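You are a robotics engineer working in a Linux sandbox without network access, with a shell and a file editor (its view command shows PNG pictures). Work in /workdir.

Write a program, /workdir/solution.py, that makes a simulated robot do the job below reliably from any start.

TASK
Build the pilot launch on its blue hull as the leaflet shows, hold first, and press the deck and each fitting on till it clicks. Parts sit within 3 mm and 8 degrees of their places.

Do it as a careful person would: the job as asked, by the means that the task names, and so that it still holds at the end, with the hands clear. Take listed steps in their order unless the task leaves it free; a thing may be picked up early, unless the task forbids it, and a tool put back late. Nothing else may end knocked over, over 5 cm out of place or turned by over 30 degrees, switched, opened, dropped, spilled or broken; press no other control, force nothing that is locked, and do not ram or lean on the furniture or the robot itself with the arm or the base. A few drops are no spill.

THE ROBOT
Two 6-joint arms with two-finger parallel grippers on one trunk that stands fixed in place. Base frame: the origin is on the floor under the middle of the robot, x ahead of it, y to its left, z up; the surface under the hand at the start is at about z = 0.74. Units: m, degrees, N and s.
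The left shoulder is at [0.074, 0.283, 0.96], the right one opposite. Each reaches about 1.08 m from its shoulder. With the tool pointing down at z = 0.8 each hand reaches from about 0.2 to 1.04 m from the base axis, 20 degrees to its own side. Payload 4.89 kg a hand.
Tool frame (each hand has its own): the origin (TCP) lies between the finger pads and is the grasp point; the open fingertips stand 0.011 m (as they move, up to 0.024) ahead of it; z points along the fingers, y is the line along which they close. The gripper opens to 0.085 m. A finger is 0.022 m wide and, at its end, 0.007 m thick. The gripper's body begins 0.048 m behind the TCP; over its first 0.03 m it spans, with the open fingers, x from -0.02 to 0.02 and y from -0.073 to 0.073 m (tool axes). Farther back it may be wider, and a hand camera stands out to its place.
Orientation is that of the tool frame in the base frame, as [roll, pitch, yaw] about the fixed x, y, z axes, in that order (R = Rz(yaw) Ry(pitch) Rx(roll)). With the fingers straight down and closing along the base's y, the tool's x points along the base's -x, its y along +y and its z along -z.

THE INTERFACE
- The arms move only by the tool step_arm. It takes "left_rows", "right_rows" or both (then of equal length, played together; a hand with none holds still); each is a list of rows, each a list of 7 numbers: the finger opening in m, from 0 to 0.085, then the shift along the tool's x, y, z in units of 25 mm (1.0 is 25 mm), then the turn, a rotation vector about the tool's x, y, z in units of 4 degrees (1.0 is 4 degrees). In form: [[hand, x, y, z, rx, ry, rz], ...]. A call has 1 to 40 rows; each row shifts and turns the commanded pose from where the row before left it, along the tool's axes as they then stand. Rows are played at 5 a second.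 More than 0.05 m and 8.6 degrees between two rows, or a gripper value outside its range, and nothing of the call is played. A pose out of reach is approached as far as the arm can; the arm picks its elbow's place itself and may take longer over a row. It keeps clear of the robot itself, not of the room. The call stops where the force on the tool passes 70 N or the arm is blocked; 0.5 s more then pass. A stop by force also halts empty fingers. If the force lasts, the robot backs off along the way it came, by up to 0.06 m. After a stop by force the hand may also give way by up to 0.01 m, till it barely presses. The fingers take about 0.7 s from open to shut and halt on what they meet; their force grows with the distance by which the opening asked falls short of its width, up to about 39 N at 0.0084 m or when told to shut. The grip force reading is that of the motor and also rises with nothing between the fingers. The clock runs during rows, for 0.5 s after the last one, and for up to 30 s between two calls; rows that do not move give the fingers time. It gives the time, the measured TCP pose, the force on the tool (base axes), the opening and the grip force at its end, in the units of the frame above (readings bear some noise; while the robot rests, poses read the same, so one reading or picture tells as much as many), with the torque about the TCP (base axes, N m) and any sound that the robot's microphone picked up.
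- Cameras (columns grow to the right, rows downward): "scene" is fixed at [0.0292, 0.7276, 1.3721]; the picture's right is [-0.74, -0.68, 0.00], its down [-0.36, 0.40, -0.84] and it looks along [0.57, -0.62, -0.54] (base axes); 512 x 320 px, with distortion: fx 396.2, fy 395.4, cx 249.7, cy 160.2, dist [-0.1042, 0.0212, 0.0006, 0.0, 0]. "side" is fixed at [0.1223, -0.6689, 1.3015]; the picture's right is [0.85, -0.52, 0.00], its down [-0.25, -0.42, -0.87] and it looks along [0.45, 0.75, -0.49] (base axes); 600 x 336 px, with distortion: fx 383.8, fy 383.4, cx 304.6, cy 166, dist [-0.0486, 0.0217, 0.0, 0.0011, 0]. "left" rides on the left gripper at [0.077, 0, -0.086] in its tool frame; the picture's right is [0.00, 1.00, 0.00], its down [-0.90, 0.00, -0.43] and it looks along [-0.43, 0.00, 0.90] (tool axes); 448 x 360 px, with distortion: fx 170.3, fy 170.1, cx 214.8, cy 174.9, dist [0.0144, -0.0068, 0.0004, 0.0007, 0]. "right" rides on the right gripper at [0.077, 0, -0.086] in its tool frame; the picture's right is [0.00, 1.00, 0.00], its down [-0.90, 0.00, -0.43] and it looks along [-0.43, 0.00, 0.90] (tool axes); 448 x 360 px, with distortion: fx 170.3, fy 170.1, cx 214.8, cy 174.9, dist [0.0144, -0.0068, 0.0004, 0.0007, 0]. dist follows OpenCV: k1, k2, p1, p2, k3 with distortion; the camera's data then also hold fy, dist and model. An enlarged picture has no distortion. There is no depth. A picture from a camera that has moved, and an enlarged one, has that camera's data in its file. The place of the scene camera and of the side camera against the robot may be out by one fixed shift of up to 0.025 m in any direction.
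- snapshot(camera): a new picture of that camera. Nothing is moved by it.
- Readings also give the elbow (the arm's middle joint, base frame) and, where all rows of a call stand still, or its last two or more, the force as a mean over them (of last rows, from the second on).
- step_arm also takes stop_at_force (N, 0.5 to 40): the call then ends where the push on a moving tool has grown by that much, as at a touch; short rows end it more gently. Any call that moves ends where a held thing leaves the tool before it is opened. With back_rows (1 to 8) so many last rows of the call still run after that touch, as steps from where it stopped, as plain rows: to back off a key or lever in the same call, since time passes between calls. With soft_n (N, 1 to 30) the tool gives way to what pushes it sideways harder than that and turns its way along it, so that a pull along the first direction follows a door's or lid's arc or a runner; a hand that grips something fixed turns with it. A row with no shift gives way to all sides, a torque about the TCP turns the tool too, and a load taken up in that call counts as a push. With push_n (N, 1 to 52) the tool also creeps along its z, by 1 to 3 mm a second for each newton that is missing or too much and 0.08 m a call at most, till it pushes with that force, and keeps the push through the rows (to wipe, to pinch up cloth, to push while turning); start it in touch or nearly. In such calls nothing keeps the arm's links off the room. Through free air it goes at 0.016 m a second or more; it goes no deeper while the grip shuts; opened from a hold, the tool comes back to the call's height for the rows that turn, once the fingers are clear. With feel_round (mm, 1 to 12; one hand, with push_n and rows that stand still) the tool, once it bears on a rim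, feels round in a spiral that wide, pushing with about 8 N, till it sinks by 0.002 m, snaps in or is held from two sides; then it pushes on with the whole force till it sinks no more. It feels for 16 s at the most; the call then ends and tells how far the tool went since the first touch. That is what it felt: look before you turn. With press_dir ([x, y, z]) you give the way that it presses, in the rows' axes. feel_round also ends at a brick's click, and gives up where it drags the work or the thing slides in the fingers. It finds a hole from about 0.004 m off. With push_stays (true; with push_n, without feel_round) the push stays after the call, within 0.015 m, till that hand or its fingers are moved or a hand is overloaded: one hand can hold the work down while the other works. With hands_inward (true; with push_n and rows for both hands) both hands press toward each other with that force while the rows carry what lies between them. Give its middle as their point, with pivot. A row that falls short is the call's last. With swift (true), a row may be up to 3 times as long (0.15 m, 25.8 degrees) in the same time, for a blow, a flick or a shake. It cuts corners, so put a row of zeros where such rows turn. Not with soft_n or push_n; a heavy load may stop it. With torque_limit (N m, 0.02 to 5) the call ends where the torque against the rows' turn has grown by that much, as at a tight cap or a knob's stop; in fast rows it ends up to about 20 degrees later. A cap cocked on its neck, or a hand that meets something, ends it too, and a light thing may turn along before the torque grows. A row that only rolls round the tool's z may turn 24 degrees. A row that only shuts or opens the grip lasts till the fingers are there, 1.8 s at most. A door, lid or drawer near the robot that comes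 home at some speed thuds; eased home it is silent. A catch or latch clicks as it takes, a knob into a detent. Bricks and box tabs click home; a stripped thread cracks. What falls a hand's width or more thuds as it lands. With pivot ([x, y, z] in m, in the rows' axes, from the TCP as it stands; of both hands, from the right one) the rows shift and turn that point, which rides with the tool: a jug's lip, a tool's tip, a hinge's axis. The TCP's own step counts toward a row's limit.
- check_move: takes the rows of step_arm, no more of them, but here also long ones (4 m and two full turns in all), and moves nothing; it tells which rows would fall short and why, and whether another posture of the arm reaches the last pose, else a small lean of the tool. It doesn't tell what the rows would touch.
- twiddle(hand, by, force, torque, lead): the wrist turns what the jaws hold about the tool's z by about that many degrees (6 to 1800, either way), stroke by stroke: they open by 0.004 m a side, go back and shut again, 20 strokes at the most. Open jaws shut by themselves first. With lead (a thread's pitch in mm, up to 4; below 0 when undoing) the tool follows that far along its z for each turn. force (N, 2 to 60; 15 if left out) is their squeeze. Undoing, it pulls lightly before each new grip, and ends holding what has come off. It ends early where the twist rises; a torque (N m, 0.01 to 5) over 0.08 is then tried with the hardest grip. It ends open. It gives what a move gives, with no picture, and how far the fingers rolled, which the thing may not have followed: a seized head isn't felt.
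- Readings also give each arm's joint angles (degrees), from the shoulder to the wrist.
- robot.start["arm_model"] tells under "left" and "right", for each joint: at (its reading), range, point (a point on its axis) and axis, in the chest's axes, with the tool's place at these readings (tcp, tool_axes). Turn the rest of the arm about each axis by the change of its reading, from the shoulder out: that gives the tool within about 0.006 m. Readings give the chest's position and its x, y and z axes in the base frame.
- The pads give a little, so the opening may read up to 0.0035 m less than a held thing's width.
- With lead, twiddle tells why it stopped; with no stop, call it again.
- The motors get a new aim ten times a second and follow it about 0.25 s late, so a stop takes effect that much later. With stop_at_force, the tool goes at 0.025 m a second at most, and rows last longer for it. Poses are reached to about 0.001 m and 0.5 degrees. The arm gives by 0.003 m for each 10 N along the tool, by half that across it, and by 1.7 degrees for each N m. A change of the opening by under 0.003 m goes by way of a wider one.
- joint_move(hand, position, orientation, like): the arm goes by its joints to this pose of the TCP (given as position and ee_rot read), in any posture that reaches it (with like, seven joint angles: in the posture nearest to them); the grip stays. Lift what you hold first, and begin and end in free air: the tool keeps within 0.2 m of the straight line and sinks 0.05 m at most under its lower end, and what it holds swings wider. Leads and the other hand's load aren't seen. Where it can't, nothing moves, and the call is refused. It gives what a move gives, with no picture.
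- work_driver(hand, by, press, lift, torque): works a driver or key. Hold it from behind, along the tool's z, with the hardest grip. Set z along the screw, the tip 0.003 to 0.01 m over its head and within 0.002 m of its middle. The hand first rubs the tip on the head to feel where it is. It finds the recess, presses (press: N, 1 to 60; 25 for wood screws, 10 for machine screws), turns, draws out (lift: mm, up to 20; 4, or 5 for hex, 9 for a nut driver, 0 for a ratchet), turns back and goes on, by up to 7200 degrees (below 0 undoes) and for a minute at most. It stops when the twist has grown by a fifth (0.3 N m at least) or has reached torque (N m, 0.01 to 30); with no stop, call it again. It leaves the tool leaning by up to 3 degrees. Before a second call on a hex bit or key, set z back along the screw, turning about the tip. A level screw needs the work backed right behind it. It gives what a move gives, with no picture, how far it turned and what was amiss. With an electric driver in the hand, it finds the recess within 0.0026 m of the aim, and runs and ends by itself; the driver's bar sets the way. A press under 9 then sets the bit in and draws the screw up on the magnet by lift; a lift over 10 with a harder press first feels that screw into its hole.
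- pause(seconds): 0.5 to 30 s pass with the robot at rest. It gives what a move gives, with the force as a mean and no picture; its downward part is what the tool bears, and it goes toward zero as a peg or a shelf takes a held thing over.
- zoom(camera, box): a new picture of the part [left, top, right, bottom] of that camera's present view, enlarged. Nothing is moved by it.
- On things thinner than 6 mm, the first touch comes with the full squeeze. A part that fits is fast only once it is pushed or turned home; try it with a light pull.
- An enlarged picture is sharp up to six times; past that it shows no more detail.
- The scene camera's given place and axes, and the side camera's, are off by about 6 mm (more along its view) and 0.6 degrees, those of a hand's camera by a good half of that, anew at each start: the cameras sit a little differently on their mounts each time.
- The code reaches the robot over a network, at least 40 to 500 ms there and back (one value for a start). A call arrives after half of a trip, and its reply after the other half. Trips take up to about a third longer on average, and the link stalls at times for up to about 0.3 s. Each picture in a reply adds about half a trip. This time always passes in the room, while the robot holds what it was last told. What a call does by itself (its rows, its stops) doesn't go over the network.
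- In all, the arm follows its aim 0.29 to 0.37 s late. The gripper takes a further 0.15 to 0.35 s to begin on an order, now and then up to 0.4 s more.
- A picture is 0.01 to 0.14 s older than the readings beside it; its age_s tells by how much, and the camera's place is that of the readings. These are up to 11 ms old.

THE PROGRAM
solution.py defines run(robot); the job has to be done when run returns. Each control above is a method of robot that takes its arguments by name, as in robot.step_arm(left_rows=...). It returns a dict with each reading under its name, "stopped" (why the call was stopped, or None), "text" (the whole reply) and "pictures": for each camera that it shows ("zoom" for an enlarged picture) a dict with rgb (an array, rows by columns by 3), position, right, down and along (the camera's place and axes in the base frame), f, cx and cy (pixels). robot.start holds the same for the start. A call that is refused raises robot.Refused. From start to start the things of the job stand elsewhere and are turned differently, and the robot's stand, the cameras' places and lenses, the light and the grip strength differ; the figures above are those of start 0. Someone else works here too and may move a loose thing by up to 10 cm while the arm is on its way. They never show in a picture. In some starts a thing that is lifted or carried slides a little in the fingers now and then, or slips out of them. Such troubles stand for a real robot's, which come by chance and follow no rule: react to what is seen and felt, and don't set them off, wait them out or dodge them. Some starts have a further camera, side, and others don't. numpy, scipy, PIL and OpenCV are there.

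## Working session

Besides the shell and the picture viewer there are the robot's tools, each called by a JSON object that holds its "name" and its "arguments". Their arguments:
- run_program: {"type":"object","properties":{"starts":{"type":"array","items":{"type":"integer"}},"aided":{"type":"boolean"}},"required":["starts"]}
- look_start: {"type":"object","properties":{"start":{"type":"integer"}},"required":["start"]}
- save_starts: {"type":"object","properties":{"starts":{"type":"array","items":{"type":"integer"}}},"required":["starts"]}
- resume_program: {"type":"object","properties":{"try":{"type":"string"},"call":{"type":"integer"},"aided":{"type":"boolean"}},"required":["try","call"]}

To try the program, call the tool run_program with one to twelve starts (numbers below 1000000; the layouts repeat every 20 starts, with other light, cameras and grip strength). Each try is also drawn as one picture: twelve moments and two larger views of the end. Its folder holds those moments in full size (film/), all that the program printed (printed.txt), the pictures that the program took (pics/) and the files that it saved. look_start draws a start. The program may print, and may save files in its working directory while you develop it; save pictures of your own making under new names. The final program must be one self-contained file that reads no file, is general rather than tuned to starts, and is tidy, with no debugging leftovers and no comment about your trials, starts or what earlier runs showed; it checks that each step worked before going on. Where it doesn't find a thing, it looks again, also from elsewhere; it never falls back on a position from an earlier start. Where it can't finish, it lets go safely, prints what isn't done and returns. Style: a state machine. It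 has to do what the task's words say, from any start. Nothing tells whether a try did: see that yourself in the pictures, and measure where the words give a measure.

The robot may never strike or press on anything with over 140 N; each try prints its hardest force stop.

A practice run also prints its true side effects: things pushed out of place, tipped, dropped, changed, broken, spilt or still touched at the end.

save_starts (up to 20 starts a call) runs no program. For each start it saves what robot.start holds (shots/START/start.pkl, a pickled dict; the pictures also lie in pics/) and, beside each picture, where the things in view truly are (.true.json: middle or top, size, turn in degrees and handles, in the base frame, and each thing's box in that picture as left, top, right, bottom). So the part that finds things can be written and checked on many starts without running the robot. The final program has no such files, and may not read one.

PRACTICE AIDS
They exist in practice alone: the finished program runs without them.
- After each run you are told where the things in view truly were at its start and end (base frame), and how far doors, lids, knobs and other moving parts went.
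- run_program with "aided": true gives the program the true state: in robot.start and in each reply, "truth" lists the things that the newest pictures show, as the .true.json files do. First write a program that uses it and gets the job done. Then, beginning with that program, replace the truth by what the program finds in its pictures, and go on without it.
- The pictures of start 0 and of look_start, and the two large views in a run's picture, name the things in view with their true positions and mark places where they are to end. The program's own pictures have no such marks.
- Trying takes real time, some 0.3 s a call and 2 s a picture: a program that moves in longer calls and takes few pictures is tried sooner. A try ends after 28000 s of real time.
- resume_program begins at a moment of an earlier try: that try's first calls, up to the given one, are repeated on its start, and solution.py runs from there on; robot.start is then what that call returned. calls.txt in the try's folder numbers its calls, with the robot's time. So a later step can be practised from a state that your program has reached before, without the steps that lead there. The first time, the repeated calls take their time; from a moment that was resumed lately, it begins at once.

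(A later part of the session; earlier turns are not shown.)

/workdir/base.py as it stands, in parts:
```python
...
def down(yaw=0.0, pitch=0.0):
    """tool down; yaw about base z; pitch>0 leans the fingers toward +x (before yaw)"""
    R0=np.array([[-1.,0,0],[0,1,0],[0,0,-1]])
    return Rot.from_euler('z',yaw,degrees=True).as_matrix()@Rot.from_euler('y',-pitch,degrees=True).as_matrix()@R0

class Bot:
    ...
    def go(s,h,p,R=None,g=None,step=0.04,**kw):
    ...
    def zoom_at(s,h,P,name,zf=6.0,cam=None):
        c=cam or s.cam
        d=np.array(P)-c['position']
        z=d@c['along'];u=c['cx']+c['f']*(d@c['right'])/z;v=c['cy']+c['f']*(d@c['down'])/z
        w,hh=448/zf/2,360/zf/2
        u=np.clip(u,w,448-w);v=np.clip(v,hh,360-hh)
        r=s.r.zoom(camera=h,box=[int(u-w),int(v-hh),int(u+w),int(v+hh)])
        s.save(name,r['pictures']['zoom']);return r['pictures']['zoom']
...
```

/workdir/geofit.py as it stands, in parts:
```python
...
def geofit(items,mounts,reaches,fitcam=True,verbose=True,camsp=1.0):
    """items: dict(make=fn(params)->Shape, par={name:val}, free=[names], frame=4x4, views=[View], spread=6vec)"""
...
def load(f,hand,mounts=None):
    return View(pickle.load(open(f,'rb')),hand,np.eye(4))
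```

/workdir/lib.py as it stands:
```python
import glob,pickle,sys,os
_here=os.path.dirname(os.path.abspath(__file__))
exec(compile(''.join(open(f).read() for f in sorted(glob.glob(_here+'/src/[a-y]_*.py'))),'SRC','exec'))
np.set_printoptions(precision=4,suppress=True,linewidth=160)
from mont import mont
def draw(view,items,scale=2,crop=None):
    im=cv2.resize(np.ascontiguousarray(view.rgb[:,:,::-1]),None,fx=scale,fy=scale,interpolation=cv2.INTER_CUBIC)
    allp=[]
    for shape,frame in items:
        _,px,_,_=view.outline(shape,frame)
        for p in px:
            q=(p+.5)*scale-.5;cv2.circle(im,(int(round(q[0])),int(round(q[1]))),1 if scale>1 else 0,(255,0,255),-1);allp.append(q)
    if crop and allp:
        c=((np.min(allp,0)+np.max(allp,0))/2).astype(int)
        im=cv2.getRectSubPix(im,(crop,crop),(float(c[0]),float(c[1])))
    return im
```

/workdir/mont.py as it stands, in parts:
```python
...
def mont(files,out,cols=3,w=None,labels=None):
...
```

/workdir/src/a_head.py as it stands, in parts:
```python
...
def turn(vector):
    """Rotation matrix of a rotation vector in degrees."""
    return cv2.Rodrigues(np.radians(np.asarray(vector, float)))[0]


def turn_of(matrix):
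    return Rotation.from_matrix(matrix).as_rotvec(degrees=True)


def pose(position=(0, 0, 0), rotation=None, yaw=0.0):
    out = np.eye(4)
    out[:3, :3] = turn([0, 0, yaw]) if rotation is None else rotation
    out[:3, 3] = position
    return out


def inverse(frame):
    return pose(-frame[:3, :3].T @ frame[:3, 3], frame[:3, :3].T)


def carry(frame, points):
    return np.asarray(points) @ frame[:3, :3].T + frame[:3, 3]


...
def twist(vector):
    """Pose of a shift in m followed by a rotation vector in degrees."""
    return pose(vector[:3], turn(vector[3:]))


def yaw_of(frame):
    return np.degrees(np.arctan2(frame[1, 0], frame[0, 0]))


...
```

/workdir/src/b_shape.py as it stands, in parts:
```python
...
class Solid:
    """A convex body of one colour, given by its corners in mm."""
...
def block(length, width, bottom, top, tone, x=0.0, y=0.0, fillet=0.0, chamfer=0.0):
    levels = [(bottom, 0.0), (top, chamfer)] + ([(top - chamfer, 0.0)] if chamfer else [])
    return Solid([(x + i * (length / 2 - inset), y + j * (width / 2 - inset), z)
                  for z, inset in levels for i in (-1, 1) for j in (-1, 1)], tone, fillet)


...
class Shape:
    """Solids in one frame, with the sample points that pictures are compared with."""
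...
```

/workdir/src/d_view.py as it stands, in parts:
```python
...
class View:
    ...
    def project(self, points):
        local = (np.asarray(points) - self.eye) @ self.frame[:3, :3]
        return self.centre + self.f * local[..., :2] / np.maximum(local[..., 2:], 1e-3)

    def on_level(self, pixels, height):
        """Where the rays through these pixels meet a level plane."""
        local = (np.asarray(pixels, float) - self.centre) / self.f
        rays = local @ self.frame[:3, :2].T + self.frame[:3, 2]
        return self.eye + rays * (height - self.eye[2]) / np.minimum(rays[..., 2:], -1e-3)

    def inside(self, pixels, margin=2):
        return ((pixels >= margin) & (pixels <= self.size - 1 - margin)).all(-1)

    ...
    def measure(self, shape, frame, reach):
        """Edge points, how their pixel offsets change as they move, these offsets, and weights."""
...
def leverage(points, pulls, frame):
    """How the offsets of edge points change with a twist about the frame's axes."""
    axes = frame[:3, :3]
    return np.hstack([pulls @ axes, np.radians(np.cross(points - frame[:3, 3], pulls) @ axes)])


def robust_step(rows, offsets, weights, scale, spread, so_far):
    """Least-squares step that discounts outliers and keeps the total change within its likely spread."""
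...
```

View /workdir/pics/a.png

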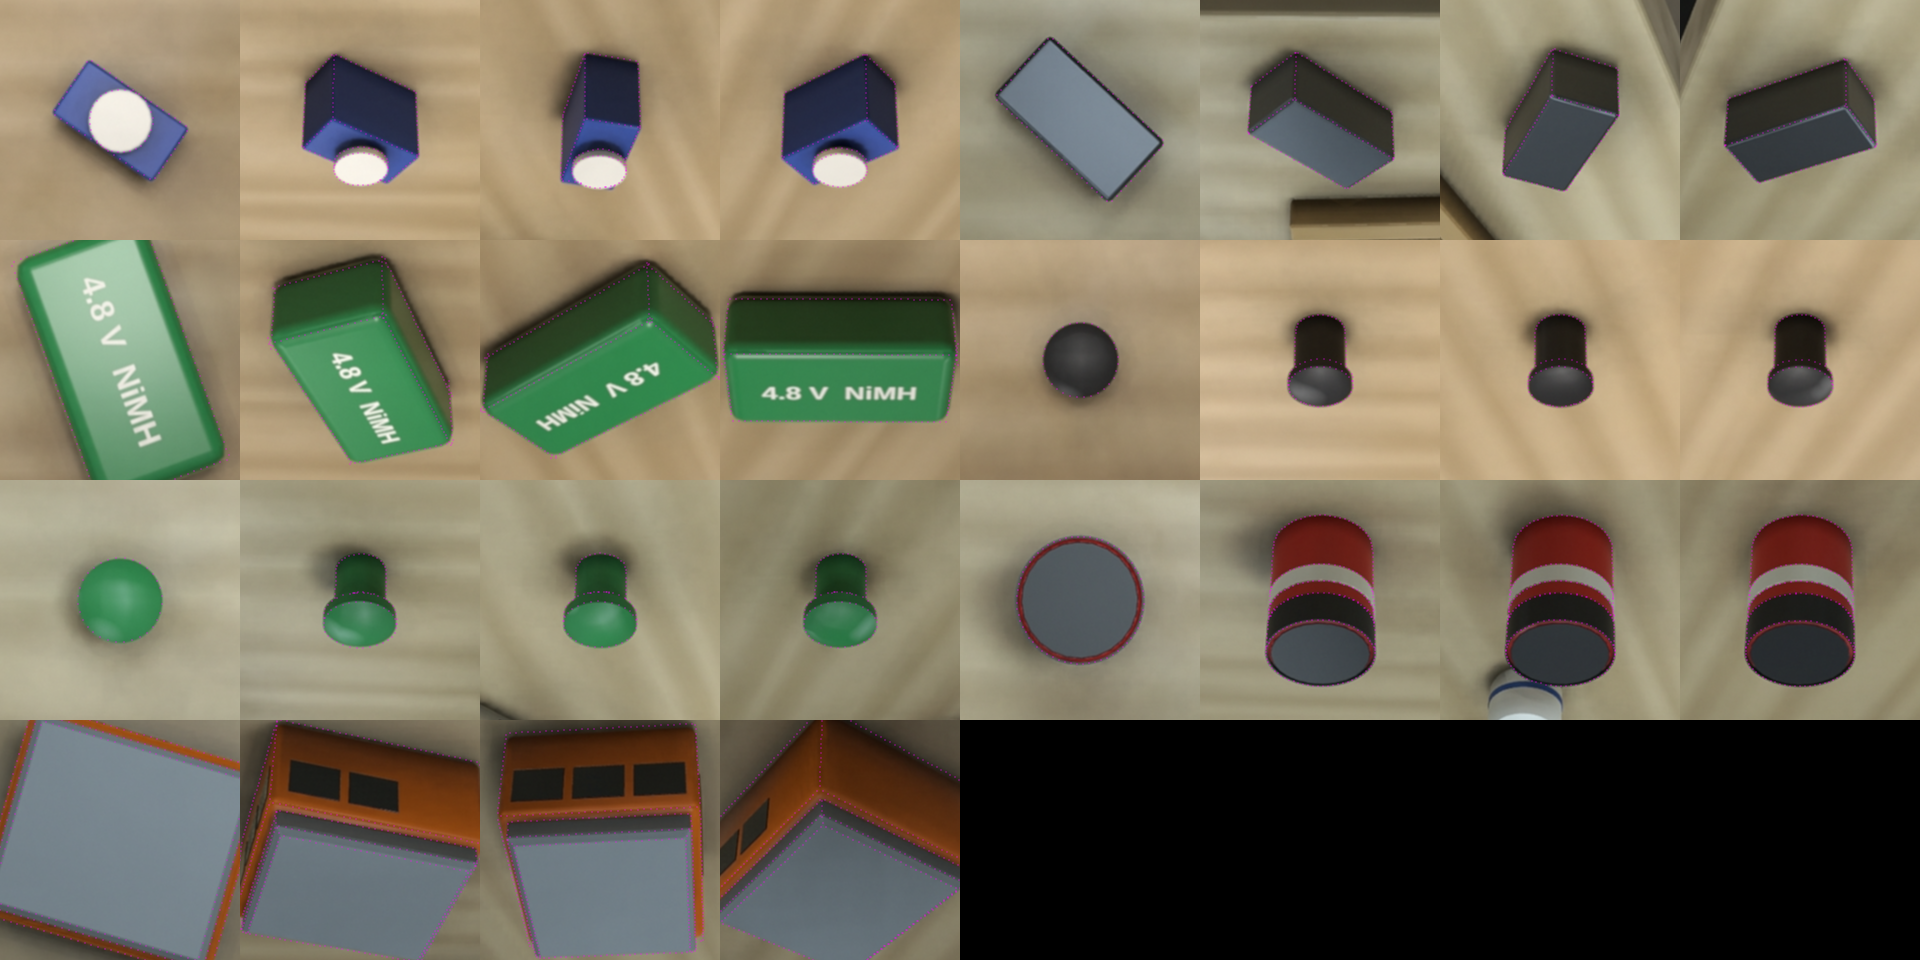

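```bash
cd /workdir; cat > fit2.py <<'E'
from geofit import *
mounts=pickle.load(open('mounts0.pkl','rb'))
def wall(x,y,L,W,prof,tone='grey'):
    """four walls round a LxW opening; prof = (outward offset, z) polygon"""
    S=[]
    for s in(-1,1):
        S.append(Solid([(x+s*(L/2+o),y+j*W/2,z) for o,z in prof for j in(-1,1)],tone))
        S.append(Solid([(x+j*L/2,y+s*(W/2+o),z) for o,z in prof for j in(-1,1)],tone))
    return S
def hull(p):
    D=p['D']
    S=[block(p['wl'],p['ww'],D,p['wt'],'grey',x=p['wx'],chamfer=p['wc']),peg(p['pr'],D,p['pt'],p['px'],chamfer=p['pc'])]
    for x in(p['fx'],p['bx']):
        for s in(-1,1):S.append(peg(p['br'],D,p['bt'],x,s*p['by'],chamfer=p['bc']))
    L,W,t,c,T=p['L'],p['W'],p['t'],p['c'],p['T']
    prof=[(0,D),(t,D),(t,T-c),(t-c,T),(0,T)]
    U=[]
    for s in(-1,1):
        S.append(Solid([(s*(L/2+o),j*(W/2+o),z) for o,z in prof for j in(-1,1)],'grey'))
        S.append(Solid([(j*(L/2+o),s*(W/2+o),z) for o,z in prof for j in(-1,1)],'grey'))
        U+=[block(60,200,30,D,'g',x=s*(L/2+30)),block(300,60,30,D,'g',y=s*(W/2+30))]
    if 'F' in p:
      F=p['F']
      for n,l,w in(('x1',18,34),('x2',56,30),('x3',36,24),('x4',26,14)):
        S+=wall(p[n],0,l+p['cl'],w+p['cl'],[(0,F),(p['ct'],F),(p['ct'],p['cT']),(p['cc'],p['cT']),(0,p['cz'])])
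    return Shape(S,2,U)
par=dict(D=65,wl=15,ww=25,wt=70,wx=151.5,wc=1.3,pr=4,pt=72,px=-126.5,pc=1,fx=125,bx=-146.5,br=3,bt=72,by=35,bc=1,L=190,W=76,t=3,c=1.3,T=70)
if __name__=='__main__':
    items=[dict(name=h,make=hull,par=par,free=[],frame=pose([.611,.09,.74],yaw=-90),views=[load(f'runs/006_start0/H{k+11*i:02d}.pkl',h) for k in range(11)]) for i,h in enumerate(['right','left'])]
    I=items[:1]
    geofit(I,mounts,[12,8,8,6],fitcam=False)
    I[0]['free']=[k for k in par if k[-1]!='c']
    geofit(I,mounts,[8,8,6,6,5,5,3,3],fitcam=False)
    mont([draw(v,[(I[0]['shape'],I[0]['frame'])],1) for v in I[0]['views'][:8]],'pics/a.png',4)
    pickle.dump((par,I[0]['frame']),open('hull0.pkl','wb'))
E
time python3 fit2.py
```

```text
left [-0.842  -4.5118 -6.8594] [-0.5335  0.5849 -0.0924]
right [ 2.3746  0.7172 -7.4879] [ 0.4092  0.7663 -0.5296]
right [0.6116 0.0929 0.74  ] -90.1 med 1.85 in 0.27 {}
left [-0.842  -4.5118 -6.8594] [-0.5335  0.5849 -0.0924]
right [ 2.3746  0.7172 -7.4879] [ 0.4092  0.7663 -0.5296]
right [0.6107 0.0952 0.74  ] -89.9 med 1.14 in 0.46 {'D': 72.3, 'wl': 16.97, 'ww': 24.73, 'wt': 74.7, 'wx': 152.73, 'pr': 4.61, 'pt': 76.99, 'px': -126.8, 'fx': 126.7, 'bx': -146.71, 'br': 3.56, 'bt': 73.52, 'by': 35.6, 'L': 193.58, 'W': 78.45, 't': 1.02, 'T': 73.52}
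real	0m6.629s
user	0m8.009s
sys	0m0.096s
```

View /workdir/pics/a.png

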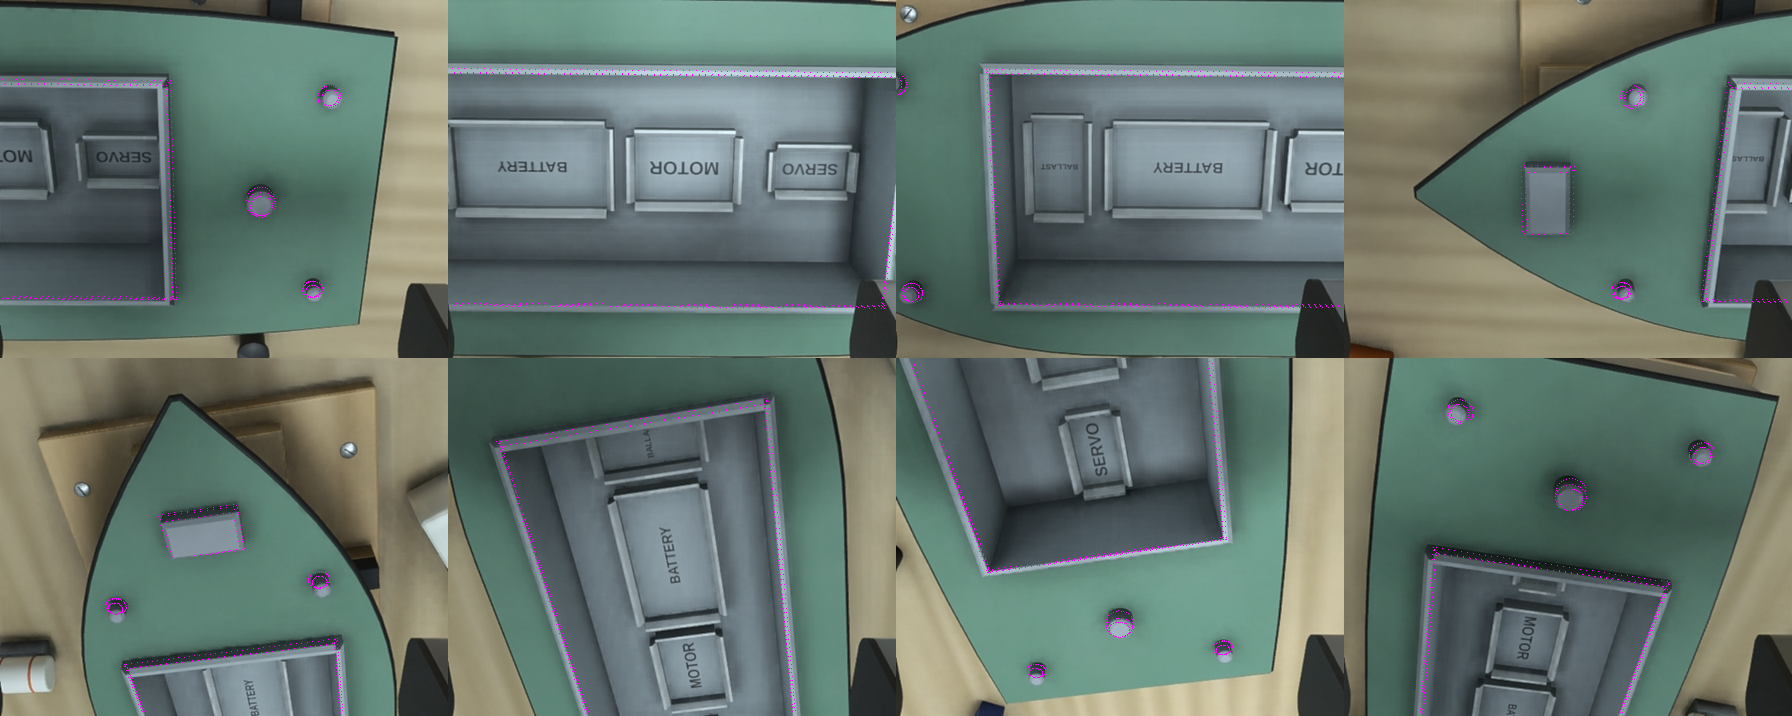

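```bash
cd /workdir; cat > fit3.py <<'E'
from fit2 import *
V={h:[load(f'runs/006_start0/H{k+11*i:02d}.pkl',h) for k in range(11)] for i,h in enumerate(['right','left'])}
par.update(D=72,wl=16,ww=25,wt=77,wx=153,pt=79,px=-127,fx=127,bx=-147,bt=79,by=36,L=191,W=77,t=3,T=77)
I=[dict(name='right',make=hull,par=par,free=[],frame=pose([.6107,.0952,.74],yaw=-90),views=V['right'])]
geofit(I,mounts,[6,5,4],fitcam=False,verbose=False)
I[0]['free']=[k for k in par if k[-1]!='c']
geofit(I,mounts,[5,4,3,3,2,2],fitcam=False,verbose=False)
I[0]['free']=list(par)
geofit(I,mounts,[2,2,2,1.5,1.5,1.5])
J=[dict(name='left',make=hull,par=dict(par),free=[],frame=I[0]['frame'].copy(),views=V['left'])]
geofit(J,mounts,[10,8,6,4,3,2,2],verbose=False)
J[0]['free']=list(par)
geofit(J,mounts,[2,2,2,1.5,1.5,1.5])
pickle.dump((par,I[0]['frame'],J[0]['frame'],mounts),open('hull0.pkl','wb'))
def orth(v,F,x0,x1,y0,y1,z,res=.25):
    X,Y=np.meshgrid(np.arange(x0,x1,res),np.arange(y1,y0,-res));P=carry(F,np.stack([X,Y,X*0+z],-1)*MM)
    px=v.project(P);im=cv2.remap(v.rgb,px.astype(np.float32),None,cv2.INTER_CUBIC).astype(np.float32);im[~v.inside(px)]=np.nan;return im
F=I[0]['frame']
for z in np.arange(30,46,1.):
    a=np.array([orth(V['right'][k],F,-45,-15,-6,6,z).mean(2) for k in(1,5,8)]);a=(a-np.nanmean(a,(1,2),keepdims=True))/np.nanstd(a,(1,2),keepdims=True)
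    print(z,round(float(np.nanmean(np.nanvar(a,0))),3),end='; ')
E
time python3 fit3.py 2>&1 | grep -v Warn
```

```text
left [-0.842  -4.5118 -6.8594] [-0.5335  0.5849 -0.0924]
right [ 4.0274  0.0304 -8.7414] [ 0.1563  0.3953 -0.5987]
right [0.6101 0.0943 0.74  ] -90.0 med 0.46 in 0.82 {'D': 76.63, 'wl': 14.21, 'ww': 24.7, 'wt': 75.84, 'wx': 151.38, 'wc': 1.54, 'pr': 4.49, 'pt': 77.88, 'px': -128.0, 'pc': 1.08, 'fx': 124.21, 'bx': -148.43, 'br': 2.9, 'bt': 77.58, 'by': 35.71, 'bc': 0.86, 'L': 190.76, 'W': 77.49, 't': 2.78, 'c': 1.77, 'T': 77.07}
left [ 0.4878 -1.7412 -2.3322] [0.0664 0.2874 0.2412]
right [ 4.0274  0.0304 -8.7414] [ 0.1563  0.3953 -0.5987]
left [0.6099 0.0944 0.74  ] -90.0 med 0.52 in 0.78 {'D': 75.89, 'wl': 12.83, 'ww': 26.04, 'wt': 75.83, 'wx': 151.1, 'wc': 1.54, 'pr': 4.17, 'pt': 76.97, 'px': -127.99, 'pc': 1.34, 'fx': 123.79, 'bx': -148.47, 'br': 2.81, 'bt': 76.39, 'by': 35.74, 'bc': 1.2, 'L': 191.52, 'W': 77.55, 't': 2.79, 'c': 1.73, 'T': 76.02}
30.0 0.545; 31.0 0.521; 32.0 0.579; 33.0 0.561; 34.0 0.562; 35.0 0.461; 36.0 0.396; 37.0 0.416; 38.0 0.276; 39.0 0.476; 40.0 0.532; 41.0 0.532; 42.0 0.491; 43.0 0.553; 44.0 0.616; 45.0 0.63; 
real	0m14.679s
user	0m17.672s
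sys	0m0.063s
```

```bash
cd /workdir; cat > body.py <<'E'
def run(robot):
    b=Bot(robot)
    np.set_printoptions(precision=4,suppress=True)
    def W(x,y,z): return np.array([0.610+y/1000,0.0943-x/1000,0.74+z/1000])
    h='right'
    b.go('left',[0.45,0.6,1.05])
    b.go(h,W(112,0,160),down(),g=0)
    for n,x,y,z in[('deck',112,0,72),('winch',151,0,77),('peg',124,36,79),('coam',97,0,77),('floor',33,0,38),('cradle',-2,0,44),('post',-128,0,79),('deck2',-112,0,72)]:
        b.go(h,W(x,y,115),down());b.go(h,W(x,y,z+24+7),down())
        b.last=r=robot.step_arm(right_rows=[[0,0,0,0.04,0,0,0]]*15,stop_at_force=3)
        b.last=r=robot.step_arm(right_rows=[[0,0,0,0.04,0,0,0]]+[[0,0,0,0,0,0,0]]*2)
        print(n,r['right_position'],round(r['right_position'][2]*1000-763.8,1),r['right_contact_force'])
        b.go(h,W(x,y,115),down())
    b.go(h,W(0,0,200),down(),g=0.085)
    k=0
    for h in('right','left'):
        if h=='left': b.go('right',[0.45,-0.5,1.05],down())
        for x,y,z,yaw,pit in[(100,0,130,0,0),(-100,0,130,0,0),(0,30,260,0,0),(60,0,150,80,0),(60,0,140,160,0),(-40,0,150,-80,0),(-40,0,140,-160,0),(0,-60,170,0,30)]:
            p=W(x,y,z);R=down(yaw,pit)
            if yaw==-80 or pit:b.go(h,p,down())
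            b.go(h,p,R,step=0.03);b.last=robot.pause(seconds=0.8)
            p0,R0=b.pose(h)
            c=b.cam=dict(position=p0+R0@np.array([0.077,0,-0.086]),right=R0[:,1],down=R0@np.array([-0.9028,0,-0.43]),along=R0@np.array([-0.43,0,0.9028]),f=170.3,cx=214.8,cy=174.9)
            for X,Z in((138,75),(55,45),(-50,45),(-135,75)):
                d=W(X,0,Z)-c['position'];zz=d@c['along'];u=c['cx']+c['f']*(d@c['right'])/zz;v=c['cy']+c['f']*(d@c['down'])/zz
                if zz>0.05 and 20<u<428 and 10<v<250:
                    b.zoom_at(h,W(X,0,Z),f'H{h[0]}{k:02d}',float(np.clip(zz*20,2.5,6)));k+=1
E
cat base.py body.py > solution.py
```

```text
(no output)
```

{"name": "run_program", "arguments": {"starts": [0]}}

```text
start 0: the program ran to its end; ended at 155 s after 135 calls; force stops 0; side effects: none; picture: runs/007_start0/film.png
truly, at the start (base frame, m): steering servo middle [0.71, 0.348, 0.753], turned 55.0 degrees; launch motor middle [0.505, 0.391, 0.75], turned 17.0 degrees; launch battery middle [0.779, 0.429, 0.75], turned 20.0 degrees; trim weight middle [0.374, 0.089, 0.748], turned -43.0 degrees; main deck middle [0.457, 0.182, 0.758], turned -87.0 degrees; deck bollard middle [0.758, 0.128, 0.75], turned 122.0 degrees; deck bollard middle [0.382, 0.314, 0.75], turned -32.0 degrees; deck bollard middle [0.722, 0.226, 0.75], turned 5.0 degrees; deck bollard middle [0.583, 0.399, 0.75], turned -102.0 degrees; towing post middle [0.818, -0.26, 0.753], turned -165.0 degrees; anchor winch middle [0.386, -0.239, 0.753], turned -45.0 degrees; launch cabin middle [0.486, 0.013, 0.756], turned 116.0 degrees; life raft middle [0.727, 0.051, 0.753], turned -96.0 degrees; mushroom vent middle [0.425, -0.081, 0.75], turned -154.0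 degrees; smoke stack middle [0.488, -0.145, 0.757], turned -118.0 degrees; wheelhouse middle [0.75, -0.17, 0.756], turned -105.0 degrees
truly, at the end (base frame, m): steering servo middle [0.71, 0.348, 0.753], turned 55.0 degrees; launch motor middle [0.505, 0.391, 0.75], turned 17.0 degrees; launch battery middle [0.779, 0.429, 0.75], turned 20.0 degrees; trim weight middle [0.374, 0.089, 0.748], turned -43.0 degrees; main deck middle [0.457, 0.182, 0.758], turned -87.0 degrees; deck bollard middle [0.758, 0.128, 0.75], turned 122.0 degrees; deck bollard middle [0.382, 0.314, 0.75], turned -32.0 degrees; deck bollard middle [0.722, 0.226, 0.75], turned 5.0 degrees; deck bollard middle [0.583, 0.399, 0.75], turned -102.0 degrees; towing post middle [0.818, -0.26, 0.753], turned -165.0 degrees; anchor winch middle [0.386, -0.239, 0.753], turned -45.0 degrees; launch cabin middle [0.486, 0.013, 0.756], turned 116.0 degrees; life raft middle [0.727, 0.051, 0.753], turned -96.0 degrees; mushroom vent middle [0.425, -0.081, 0.75], turned -154.0 degrees; smoke stack middle [0.488, -0.145, 0.757], turned -118.0 degrees; wheelhouse middle [0.75, -0.17, 0.756], turned -105.0 degrees
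deck [0.6101, -0.0176, 0.8339] 70.1 [0.2, 0.0, 2.5]
winch [0.61, -0.0559, 0.84] 76.2 [-0.4, -0.3, 3.3]
peg [0.6467, -0.0298, 0.8408] 77.0 [1.0, 0.8, 2.8]
coam [0.6098, -0.0037, 0.8395] 75.7 [-0.3, 0.9, 1.0]
floor [0.6106, 0.0619, 0.7998] 36.0 [0.6, -0.8, 2.5]
cradle [0.6094, 0.0952, 0.8057] 41.9 [-1.3, -0.5, 3.0]
post [0.6107, 0.2223, 0.8409] 77.1 [0.3, -0.6, 2.8]
deck2 [0.6104, 0.2061, 0.834] 70.2 [0.0, -0.9, 2.3]
```

```bash
cd /workdir; cat > fit4.py <<'E'
from fit2 import *
V={h:[load(f'runs/006_start0/H{k+11*i:02d}.pkl',h) for k in range(11)] for i,h in enumerate(['right','left'])}
V2={h:[load(f,h) for f in sorted(glob.glob(f'runs/007_start0/H{h[0]}*.pkl'))] for h in V}
par.update(D=70,wl=15,ww=25,wt=76,wx=151.5,pt=77,px=-128,fx=124,bx=-148.5,bt=77,by=36,L=191,W=77,t=3,T=76,c=1.6,wc=1.5,pr=4.5)
mounts={'right':twist([.004,0,-.008,.15,.4,-.6]),'left':twist([.0005,-.002,-.003,.05,.3,.24])}
Fs={}
for h in V:
  for name,vs in(('2',V2[h]),('1',V[h]),('all',V[h]+V2[h])):
    I=[dict(name=h+name,make=hull,par=dict(par),free=[],frame=pose([.610,.0943,.74],yaw=-90),views=vs)]
    geofit(I,mounts,[8,6,5,4,3],verbose=False)
    I[0]['free']=[k for k in par if k not in('D','wt','pt','bt','T')]
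    geofit(I,mounts,[3,2,2,1.5,1.5,1.5]);Fs[h]=I[0]['frame']
pickle.dump((par,Fs,mounts),open('hull0.pkl','wb'))
mont([draw(v,[(I[0]['shape'],I[0]['frame'])],2,400) for v in V2['left'][:8]],'pics/a.png',4)
E
time python3 fit4.py 2>&1 | grep -v Warn
```

```text
left [ 0.5 -2.  -3. ] [0.05 0.3  0.24]
right [ 3.5169  0.3923 -3.8543] [ 0.3281  0.5325 -0.4847]
right2 [0.6101 0.0949 0.74  ] -90.0 med 0.34 in 0.82 {'wl': 15.81, 'ww': 24.09, 'wx': 150.92, 'wc': 1.28, 'pr': 4.42, 'px': -126.88, 'pc': 1.13, 'fx': 124.85, 'bx': -146.87, 'br': 2.9, 'by': 34.94, 'bc': 1.14, 'L': 189.78, 'W': 75.84, 't': 2.99, 'c': 1.43}
left [ 0.5 -2.  -3. ] [0.05 0.3  0.24]
right [ 3.2687  0.0486 -4.106 ] [ 0.249   0.5975 -0.4988]
right1 [0.6101 0.0948 0.74  ] -90.0 med 0.44 in 0.77 {'wl': 14.34, 'ww': 24.24, 'wx': 152.06, 'wc': 1.39, 'pr': 4.41, 'px': -126.97, 'pc': 1.08, 'fx': 125.04, 'bx': -146.99, 'br': 2.88, 'by': 34.98, 'bc': 1.07, 'L': 189.96, 'W': 75.94, 't': 2.96, 'c': 1.35}
left [ 0.5 -2.  -3. ] [0.05 0.3  0.24]
right [ 3.5151  0.3401 -3.9539] [ 0.316   0.5338 -0.4875]
rightall [0.6101 0.0949 0.74  ] -90.0 med 0.40 in 0.80 {'wl': 14.15, 'ww': 24.16, 'wx': 151.94, 'wc': 1.39, 'pr': 4.4, 'px': -126.86, 'pc': 1.03, 'fx': 124.95, 'bx': -146.88, 'br': 2.87, 'by': 34.96, 'bc': 1.09, 'L': 189.85, 'W': 75.89, 't': 2.99, 'c': 1.42}
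left [ 0.6502 -1.4581 -4.1977] [0.1667 0.2182 0.1921]
right [ 3.5151  0.3401 -3.9539] [ 0.316   0.5338 -0.4875]
left2 [0.6088 0.096  0.74  ] -90.0 med 0.48 in 0.74 {'wl': 15.54, 'ww': 24.15, 'wx': 151.25, 'wc': 1.25, 'pr': 4.44, 'px': -127.09, 'pc': 1.08, 'fx': 125.01, 'bx': -146.97, 'br': 2.9, 'by': 34.97, 'bc': 1.05, 'L': 189.95, 'W': 75.86, 't': 3.05, 'c': 1.44}
left [ 1.1838 -1.2759 -7.7426] [0.2434 0.0982 0.1181]
right [ 3.5151  0.3401 -3.9539] [ 0.316   0.5338 -0.4875]
left1 [0.6088 0.0955 0.74  ] -90.0 med 0.73 in 0.67 {'wl': 14.69, 'ww': 24.69, 'wx': 151.71, 'wc': 1.5, 'pr': 4.67, 'px': -128.01, 'pc': 1.24, 'fx': 124.21, 'bx': -148.43, 'br': 3.03, 'by': 35.67, 'bc': 1.2, 'L': 190.76, 'W': 77.21, 't': 3.05, 'c': 1.33}
left [ 0.663   0.3353 -4.7185] [0.7513 0.2235 0.1758]
right [ 3.5151  0.3401 -3.9539] [ 0.316   0.5338 -0.4875]
leftall [0.6088 0.096  0.74  ] -90.0 med 0.88 in 0.62 {'wl': 14.68, 'ww': 24.35, 'wx': 152.1, 'wc': 1.41, 'pr': 4.41, 'px': -127.32, 'pc': 1.08, 'fx': 125.23, 'bx': -147.39, 'br': 2.87, 'by': 35.06, 'bc': 1.13, 'L': 190.17, 'W': 75.82, 't': 3.01, 'c': 1.4}
real	0m39.474s
user	0m46.089s
sys	0m0.370s
```

View /workdir/pics/a.png

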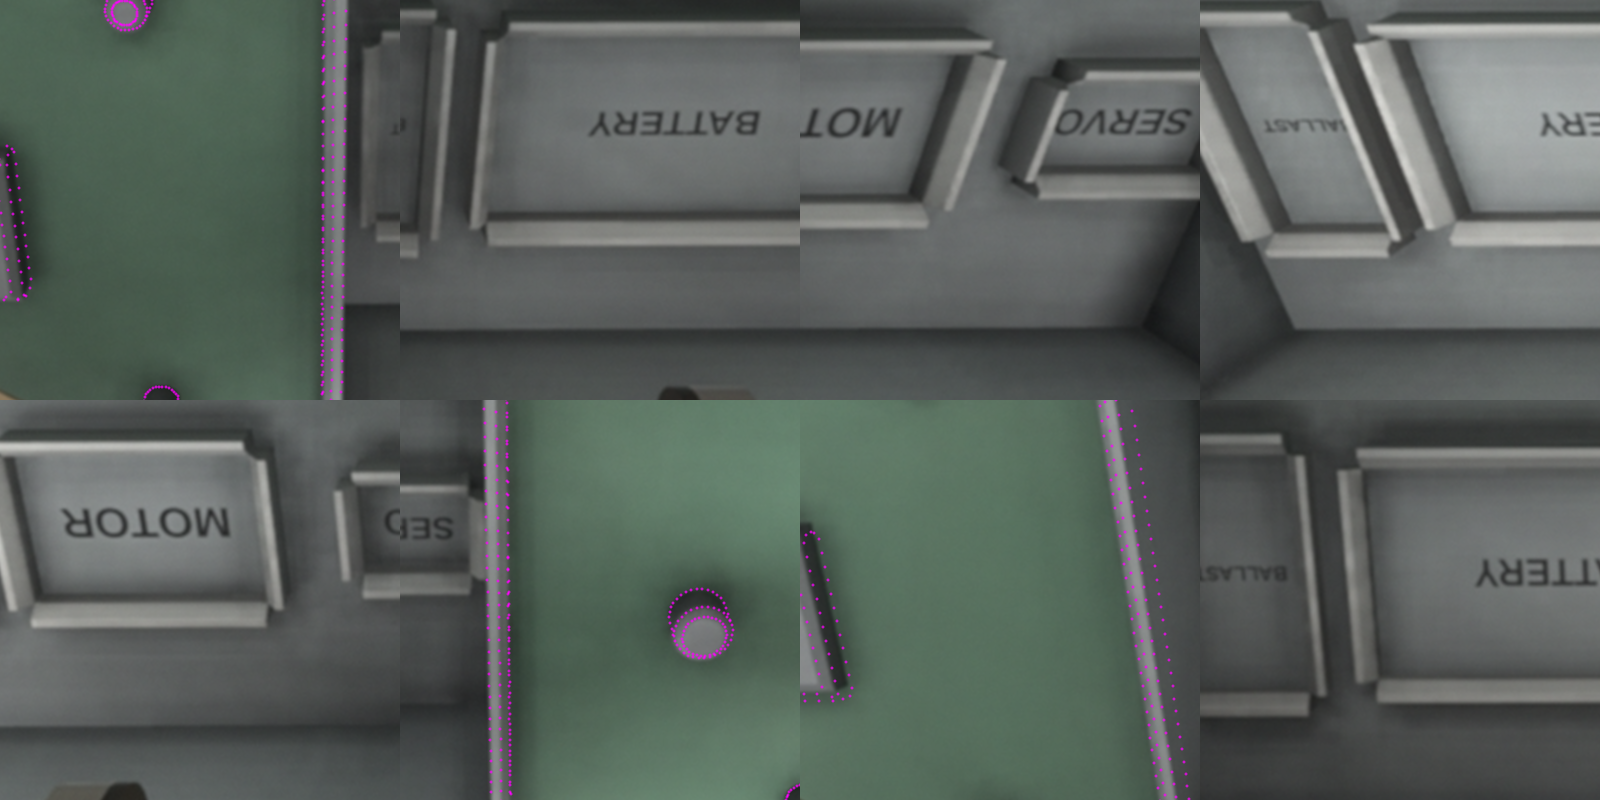

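```bash
cd /workdir; cat > fit5.py <<'E'
from fit2 import *
V={h:[load(f'runs/006_start0/H{k+11*i:02d}.pkl',h) for k in range(11)] for i,h in enumerate(['right','left'])}
V2={h:[load(f,h) for f in sorted(glob.glob(f'runs/007_start0/H{h[0]}*.pkl'))] for h in V}
par.update(D=70,wl=14,ww=24,wt=76,wx=152,pt=77,px=-127,fx=125,bx=-147,bt=77,by=35,L=190,W=76,t=3,T=76,c=1.4,wc=1.4,pr=4.4,br=2.9,bc=1.1,pc=1.1)
_,Fs,mounts=pickle.load(open('hull0.pkl','rb'))
mounts['left']=twist([.00065,-.00146,-.0042,.17,.22,.19])
S=hull(par)
for h in V:
    I=[dict(name=h,make=lambda p:S,par=par,free=[],frame=Fs[h],views=V[h]+V2[h])]
    geofit(I,mounts,[8,6,5,4,3,3,2,2,2,2])
    I[0]['spread']=[.01,.01,.01,1,1,1]
    geofit(I,mounts,[3,3,2,2,2,2]);print(turn_of(I[0]['frame'][:3,:3]@turn([0,0,90])))
    F=I[0]['frame'];Fs[h]=F
    for v in I[0]['views']:
        G=F.copy();tot=np.zeros(6);ref=pose(v.on_level([224,180],.81))
        for reach in(6,4,3,2,2):
            P,g,r,w,l=v.measure(S,G,reach)
            if len(P)<20:break
            st=robust_step(leverage(P,g,ref),r,w*l/10,reach*.7,np.array([.002,.002,1e-7,1e-5,1e-5,1e-5]),tot);tot+=st
            G=ref@twist(st)@inverse(ref)@G
        else: print(v.eye,round(yaw_of(v.frame)),tot[:2]*1000,'%.2f'%np.median(abs(r)),len(P))
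pickle.dump((par,Fs,mounts),open('hull1.pkl','wb'))
E
time python3 fit5.py 2>&1 | grep -v Warn
```

```text
left [ 0.65 -1.46 -4.2 ] [0.17 0.22 0.19]
right [ 3.5432  0.2593 -4.1539] [ 0.2962  0.5293 -0.4869]
right [0.6101 0.0949 0.74  ] -90.0 med 0.44 in 0.78 {}
left [ 0.65 -1.46 -4.2 ] [0.17 0.22 0.19]
right [ 3.5464  0.2156 -4.0116] [ 0.303   0.5278 -0.4864]
right [0.61   0.0949 0.7399] -90.0 med 0.44 in 0.78 {}
[-0.0034  0.0744  0.0082]
[0.5249 0.2079 0.9865] 91 [ 0.0626 -0.0358] 0.30 644
[0.5578 0.1191 0.9964] 91 [ 0.0552 -0.0472] 0.50 636
[0.557  0.0383 0.9979] 91 [ 0.0097 -0.191 ] 0.35 730
[ 0.5249 -0.0513  0.9849] 91 [0.0149 0.0509] 0.28 524
[ 0.5872 -0.1603  0.9668] 171 [-0.0341 -0.2502] 0.26 567
[ 0.5886 -0.0538  0.9764] 171 [0.1423 0.1117] 0.17 634
[0.5866 0.0808 0.9679] 171 [-0.1655 -0.0569] 0.29 687
[0.5925 0.3104 0.9674] 11 [-0.0099 -0.2779] 0.19 712
[0.5969 0.2163 0.9774] 10 [0.0728 0.0026] 0.16 540
[0.5935 0.0694 0.9672] 11 [ 0.0079 -0.1264] 0.38 544
[0.4646 0.0888 1.1114] 91 [ 0.2381 -0.0207] 0.66 1652
[ 0.5324 -0.0027  0.9598] 91 [-0.0826  0.1983] 0.27 518
[ 0.5324 -0.0027  0.9598] 91 [-0.0242  0.2155] 0.12 428
[ 0.5324 -0.0027  0.9598] 91 [-0.0148  0.1451] 0.18 378
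[0.5327 0.197  0.9584] 91 [-0.0191  0.0874] 0.36 476
[0.5327 0.197  0.9584] 91 [-0.0132 -0.1741] 0.23 551
[0.5327 0.197  0.9584] 91 [-0.0627 -0.1952] 0.30 531
[0.5607 0.0998 1.0909] 90 [-0.0332 -0.0234] 0.29 554
[0.5607 0.0998 1.0909] 90 [-0.0388 -0.0232] 0.36 616
[0.5607 0.0998 1.0909] 90 [ 0.0144 -0.0808] 0.27 606
[0.5607 0.0998 1.0909] 90 [-0.0064 -0.0752] 0.50 520
[ 0.5936 -0.0424  0.9796] 171 [ 0.0049 -0.0272] 0.28 491
[ 0.5936 -0.0424  0.9796] 171 [-0.0081  0.0757] 0.14 506
[ 0.5936 -0.0424  0.9796] 171 [0.0106 1.0856] 0.13 455
[0.6831 0.0042 0.97  ] -110 [ 0.025  -0.0006] 0.31 532
[0.6831 0.0042 0.97  ] -110 [-0.0031 -0.0308] 0.33 481
[0.6831 0.0042 0.97  ] -110 [ 0.0253 -0.0105] 0.35 391
[0.6831 0.0042 0.97  ] -110 [0.0101 0.0635] 0.27 455
[0.5996 0.2121 0.9806] 10 [ 0.0599 -0.2424] 0.26 516
[0.5996 0.2121 0.9806] 10 [0.0611 0.018 ] 0.15 525
[0.5996 0.2121 0.9806] 10 [-0.023   0.1051] 0.46 482
[0.6734 0.1817 0.9729] -50 [-0.0736 -0.1861] 0.53 413
[0.6734 0.1817 0.9729] -50 [-0.069   0.2823] 0.33 404
[0.6734 0.1817 0.9729] -50 [-0.0366  0.368 ] 0.35 481
[0.437  0.0977 0.949 ] 91 [0.1124 0.0874] 0.27 510
[0.437  0.0977 0.949 ] 91 [0.0351 0.1406] 0.29 551
[0.437  0.0977 0.949 ] 91 [-0.0517  0.0073] 0.29 538
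[0.437  0.0977 0.949 ] 91 [-0.0854  0.0235] 0.33 490
left [ 0.6766 -1.4422 -4.3158] [0.1678 0.2135 0.1857]
right [ 3.5464  0.2156 -4.0116] [ 0.303   0.5278 -0.4864]
left [0.6088 0.096  0.74  ] -90.0 med 0.63 in 0.70 {}
left [ 0.702  -1.8426 -3.4124] [0.1782 0.2063 0.1917]
right [ 3.5464  0.2156 -4.0116] [ 0.303   0.5278 -0.4864]
left [0.6086 0.096  0.739 ] -90.0 med 0.49 in 0.77 {}
[-0.0027  0.1111 -0.0045]
[0.5221 0.2071 0.9818] 90 [-0.2225  0.0821] 0.37 658
[0.555  0.1169 0.9967] 90 [-0.0634  1.8499] 0.41 575
[0.5545 0.0366 0.9955] 90 [ 0.067  -0.1199] 0.31 754
[ 0.5207 -0.0534  0.9829] 90 [-0.0229 -0.1854] 0.33 508
[ 0.5876 -0.1591  0.9656] 170 [ 0.296  -0.1923] 0.30 557
[ 0.5889 -0.0556  0.9735] 170 [-0.0901 -0.1865] 0.23 632
[0.5878 0.0806 0.9645] 170 [ 0.0966 -0.3197] 0.37 689
[0.5884 0.3119 0.9662] 10 [-0.0235  0.2134] 0.27 705
[0.5918 0.2182 0.975 ] 10 [-0.172   0.0026] 0.22 532
[0.5888 0.0722 0.965 ] 10 [-0.1194  0.1458] 0.38 552
[0.4636 0.0874 1.1108] 90 [ 0.2417 -0.4818] 0.74 1652
[ 0.5288 -0.0044  0.9569] 90 [0.0009 0.0319] 0.26 547
[ 0.5288 -0.0044  0.9569] 90 [0.0297 0.0429] 0.21 387
[ 0.5288 -0.0044  0.9569] 90 [0.0109 0.0006] 0.31 315
[0.5284 0.1961 0.9573] 90 [ 0.0427 -0.0699] 0.22 314
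[0.5284 0.1961 0.9573] 90 [0.0475 0.0391] 0.16 426
[0.5284 0.1961 0.9573] 90 [0.0793 0.0473] 0.29 546
[0.559  0.0962 1.0879] 90 [-0.0366  0.0385] 0.41 542
[0.559  0.0962 1.0879] 90 [-0.0114  0.0057] 0.34 545
[0.559  0.0962 1.0879] 90 [ 0.0185 -0.1286] 0.29 561
[0.559  0.0962 1.0879] 90 [-0.0221 -0.1102] 0.58 537
[ 0.5942 -0.043   0.978 ] 170 [-0.0168 -0.0513] 0.34 480
[ 0.5942 -0.043   0.978 ] 170 [-0.0097  0.0332] 0.14 503
[ 0.5942 -0.043   0.978 ] 170 [-0.0135  0.8427] 0.13 479
[ 0.6802 -0.0002  0.9691] -118 [ 0.1104 -0.1125] 0.27 450
[ 0.6802 -0.0002  0.9691] -118 [ 0.04   -0.1255] 0.31 402
[ 0.6802 -0.0002  0.9691] -118 [0.0208 0.1098] 0.42 387
[ 0.6802 -0.0002  0.9691] -118 [-0.0149  0.2033] 0.62 443
[0.5951 0.2147 0.9773] 10 [ 0.0416 -0.8841] 0.15 492
[0.5951 0.2147 0.9773] 10 [ 0.0369 -0.0407] 0.20 523
[0.5951 0.2147 0.9773] 10 [-0.0224  0.0506] 0.56 474
[0.684  0.1621 0.9682] -70 [-0.1607 -0.1848] 0.36 450
[0.684  0.1622 0.9682] -70 [-0.0946 -0.0268] 0.46 418
[0.684  0.1622 0.9682] -70 [-0.0453  0.2265] 0.34 469
[0.684  0.1621 0.9682] -70 [-0.0048  0.158 ] 0.40 532
[0.4362 0.0953 0.9463] 90 [0.0296 0.2024] 0.34 495
[0.4362 0.0953 0.9464] 90 [0.0756 0.1697] 0.37 611
[0.4362 0.0953 0.9464] 90 [0.0065 0.0643] 0.38 527
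[0.4362 0.0953 0.9464] 90 [-0.0302  0.0914] 0.38 506
real	0m12.903s
user	0m16.425s
sys	0m0.151s
```

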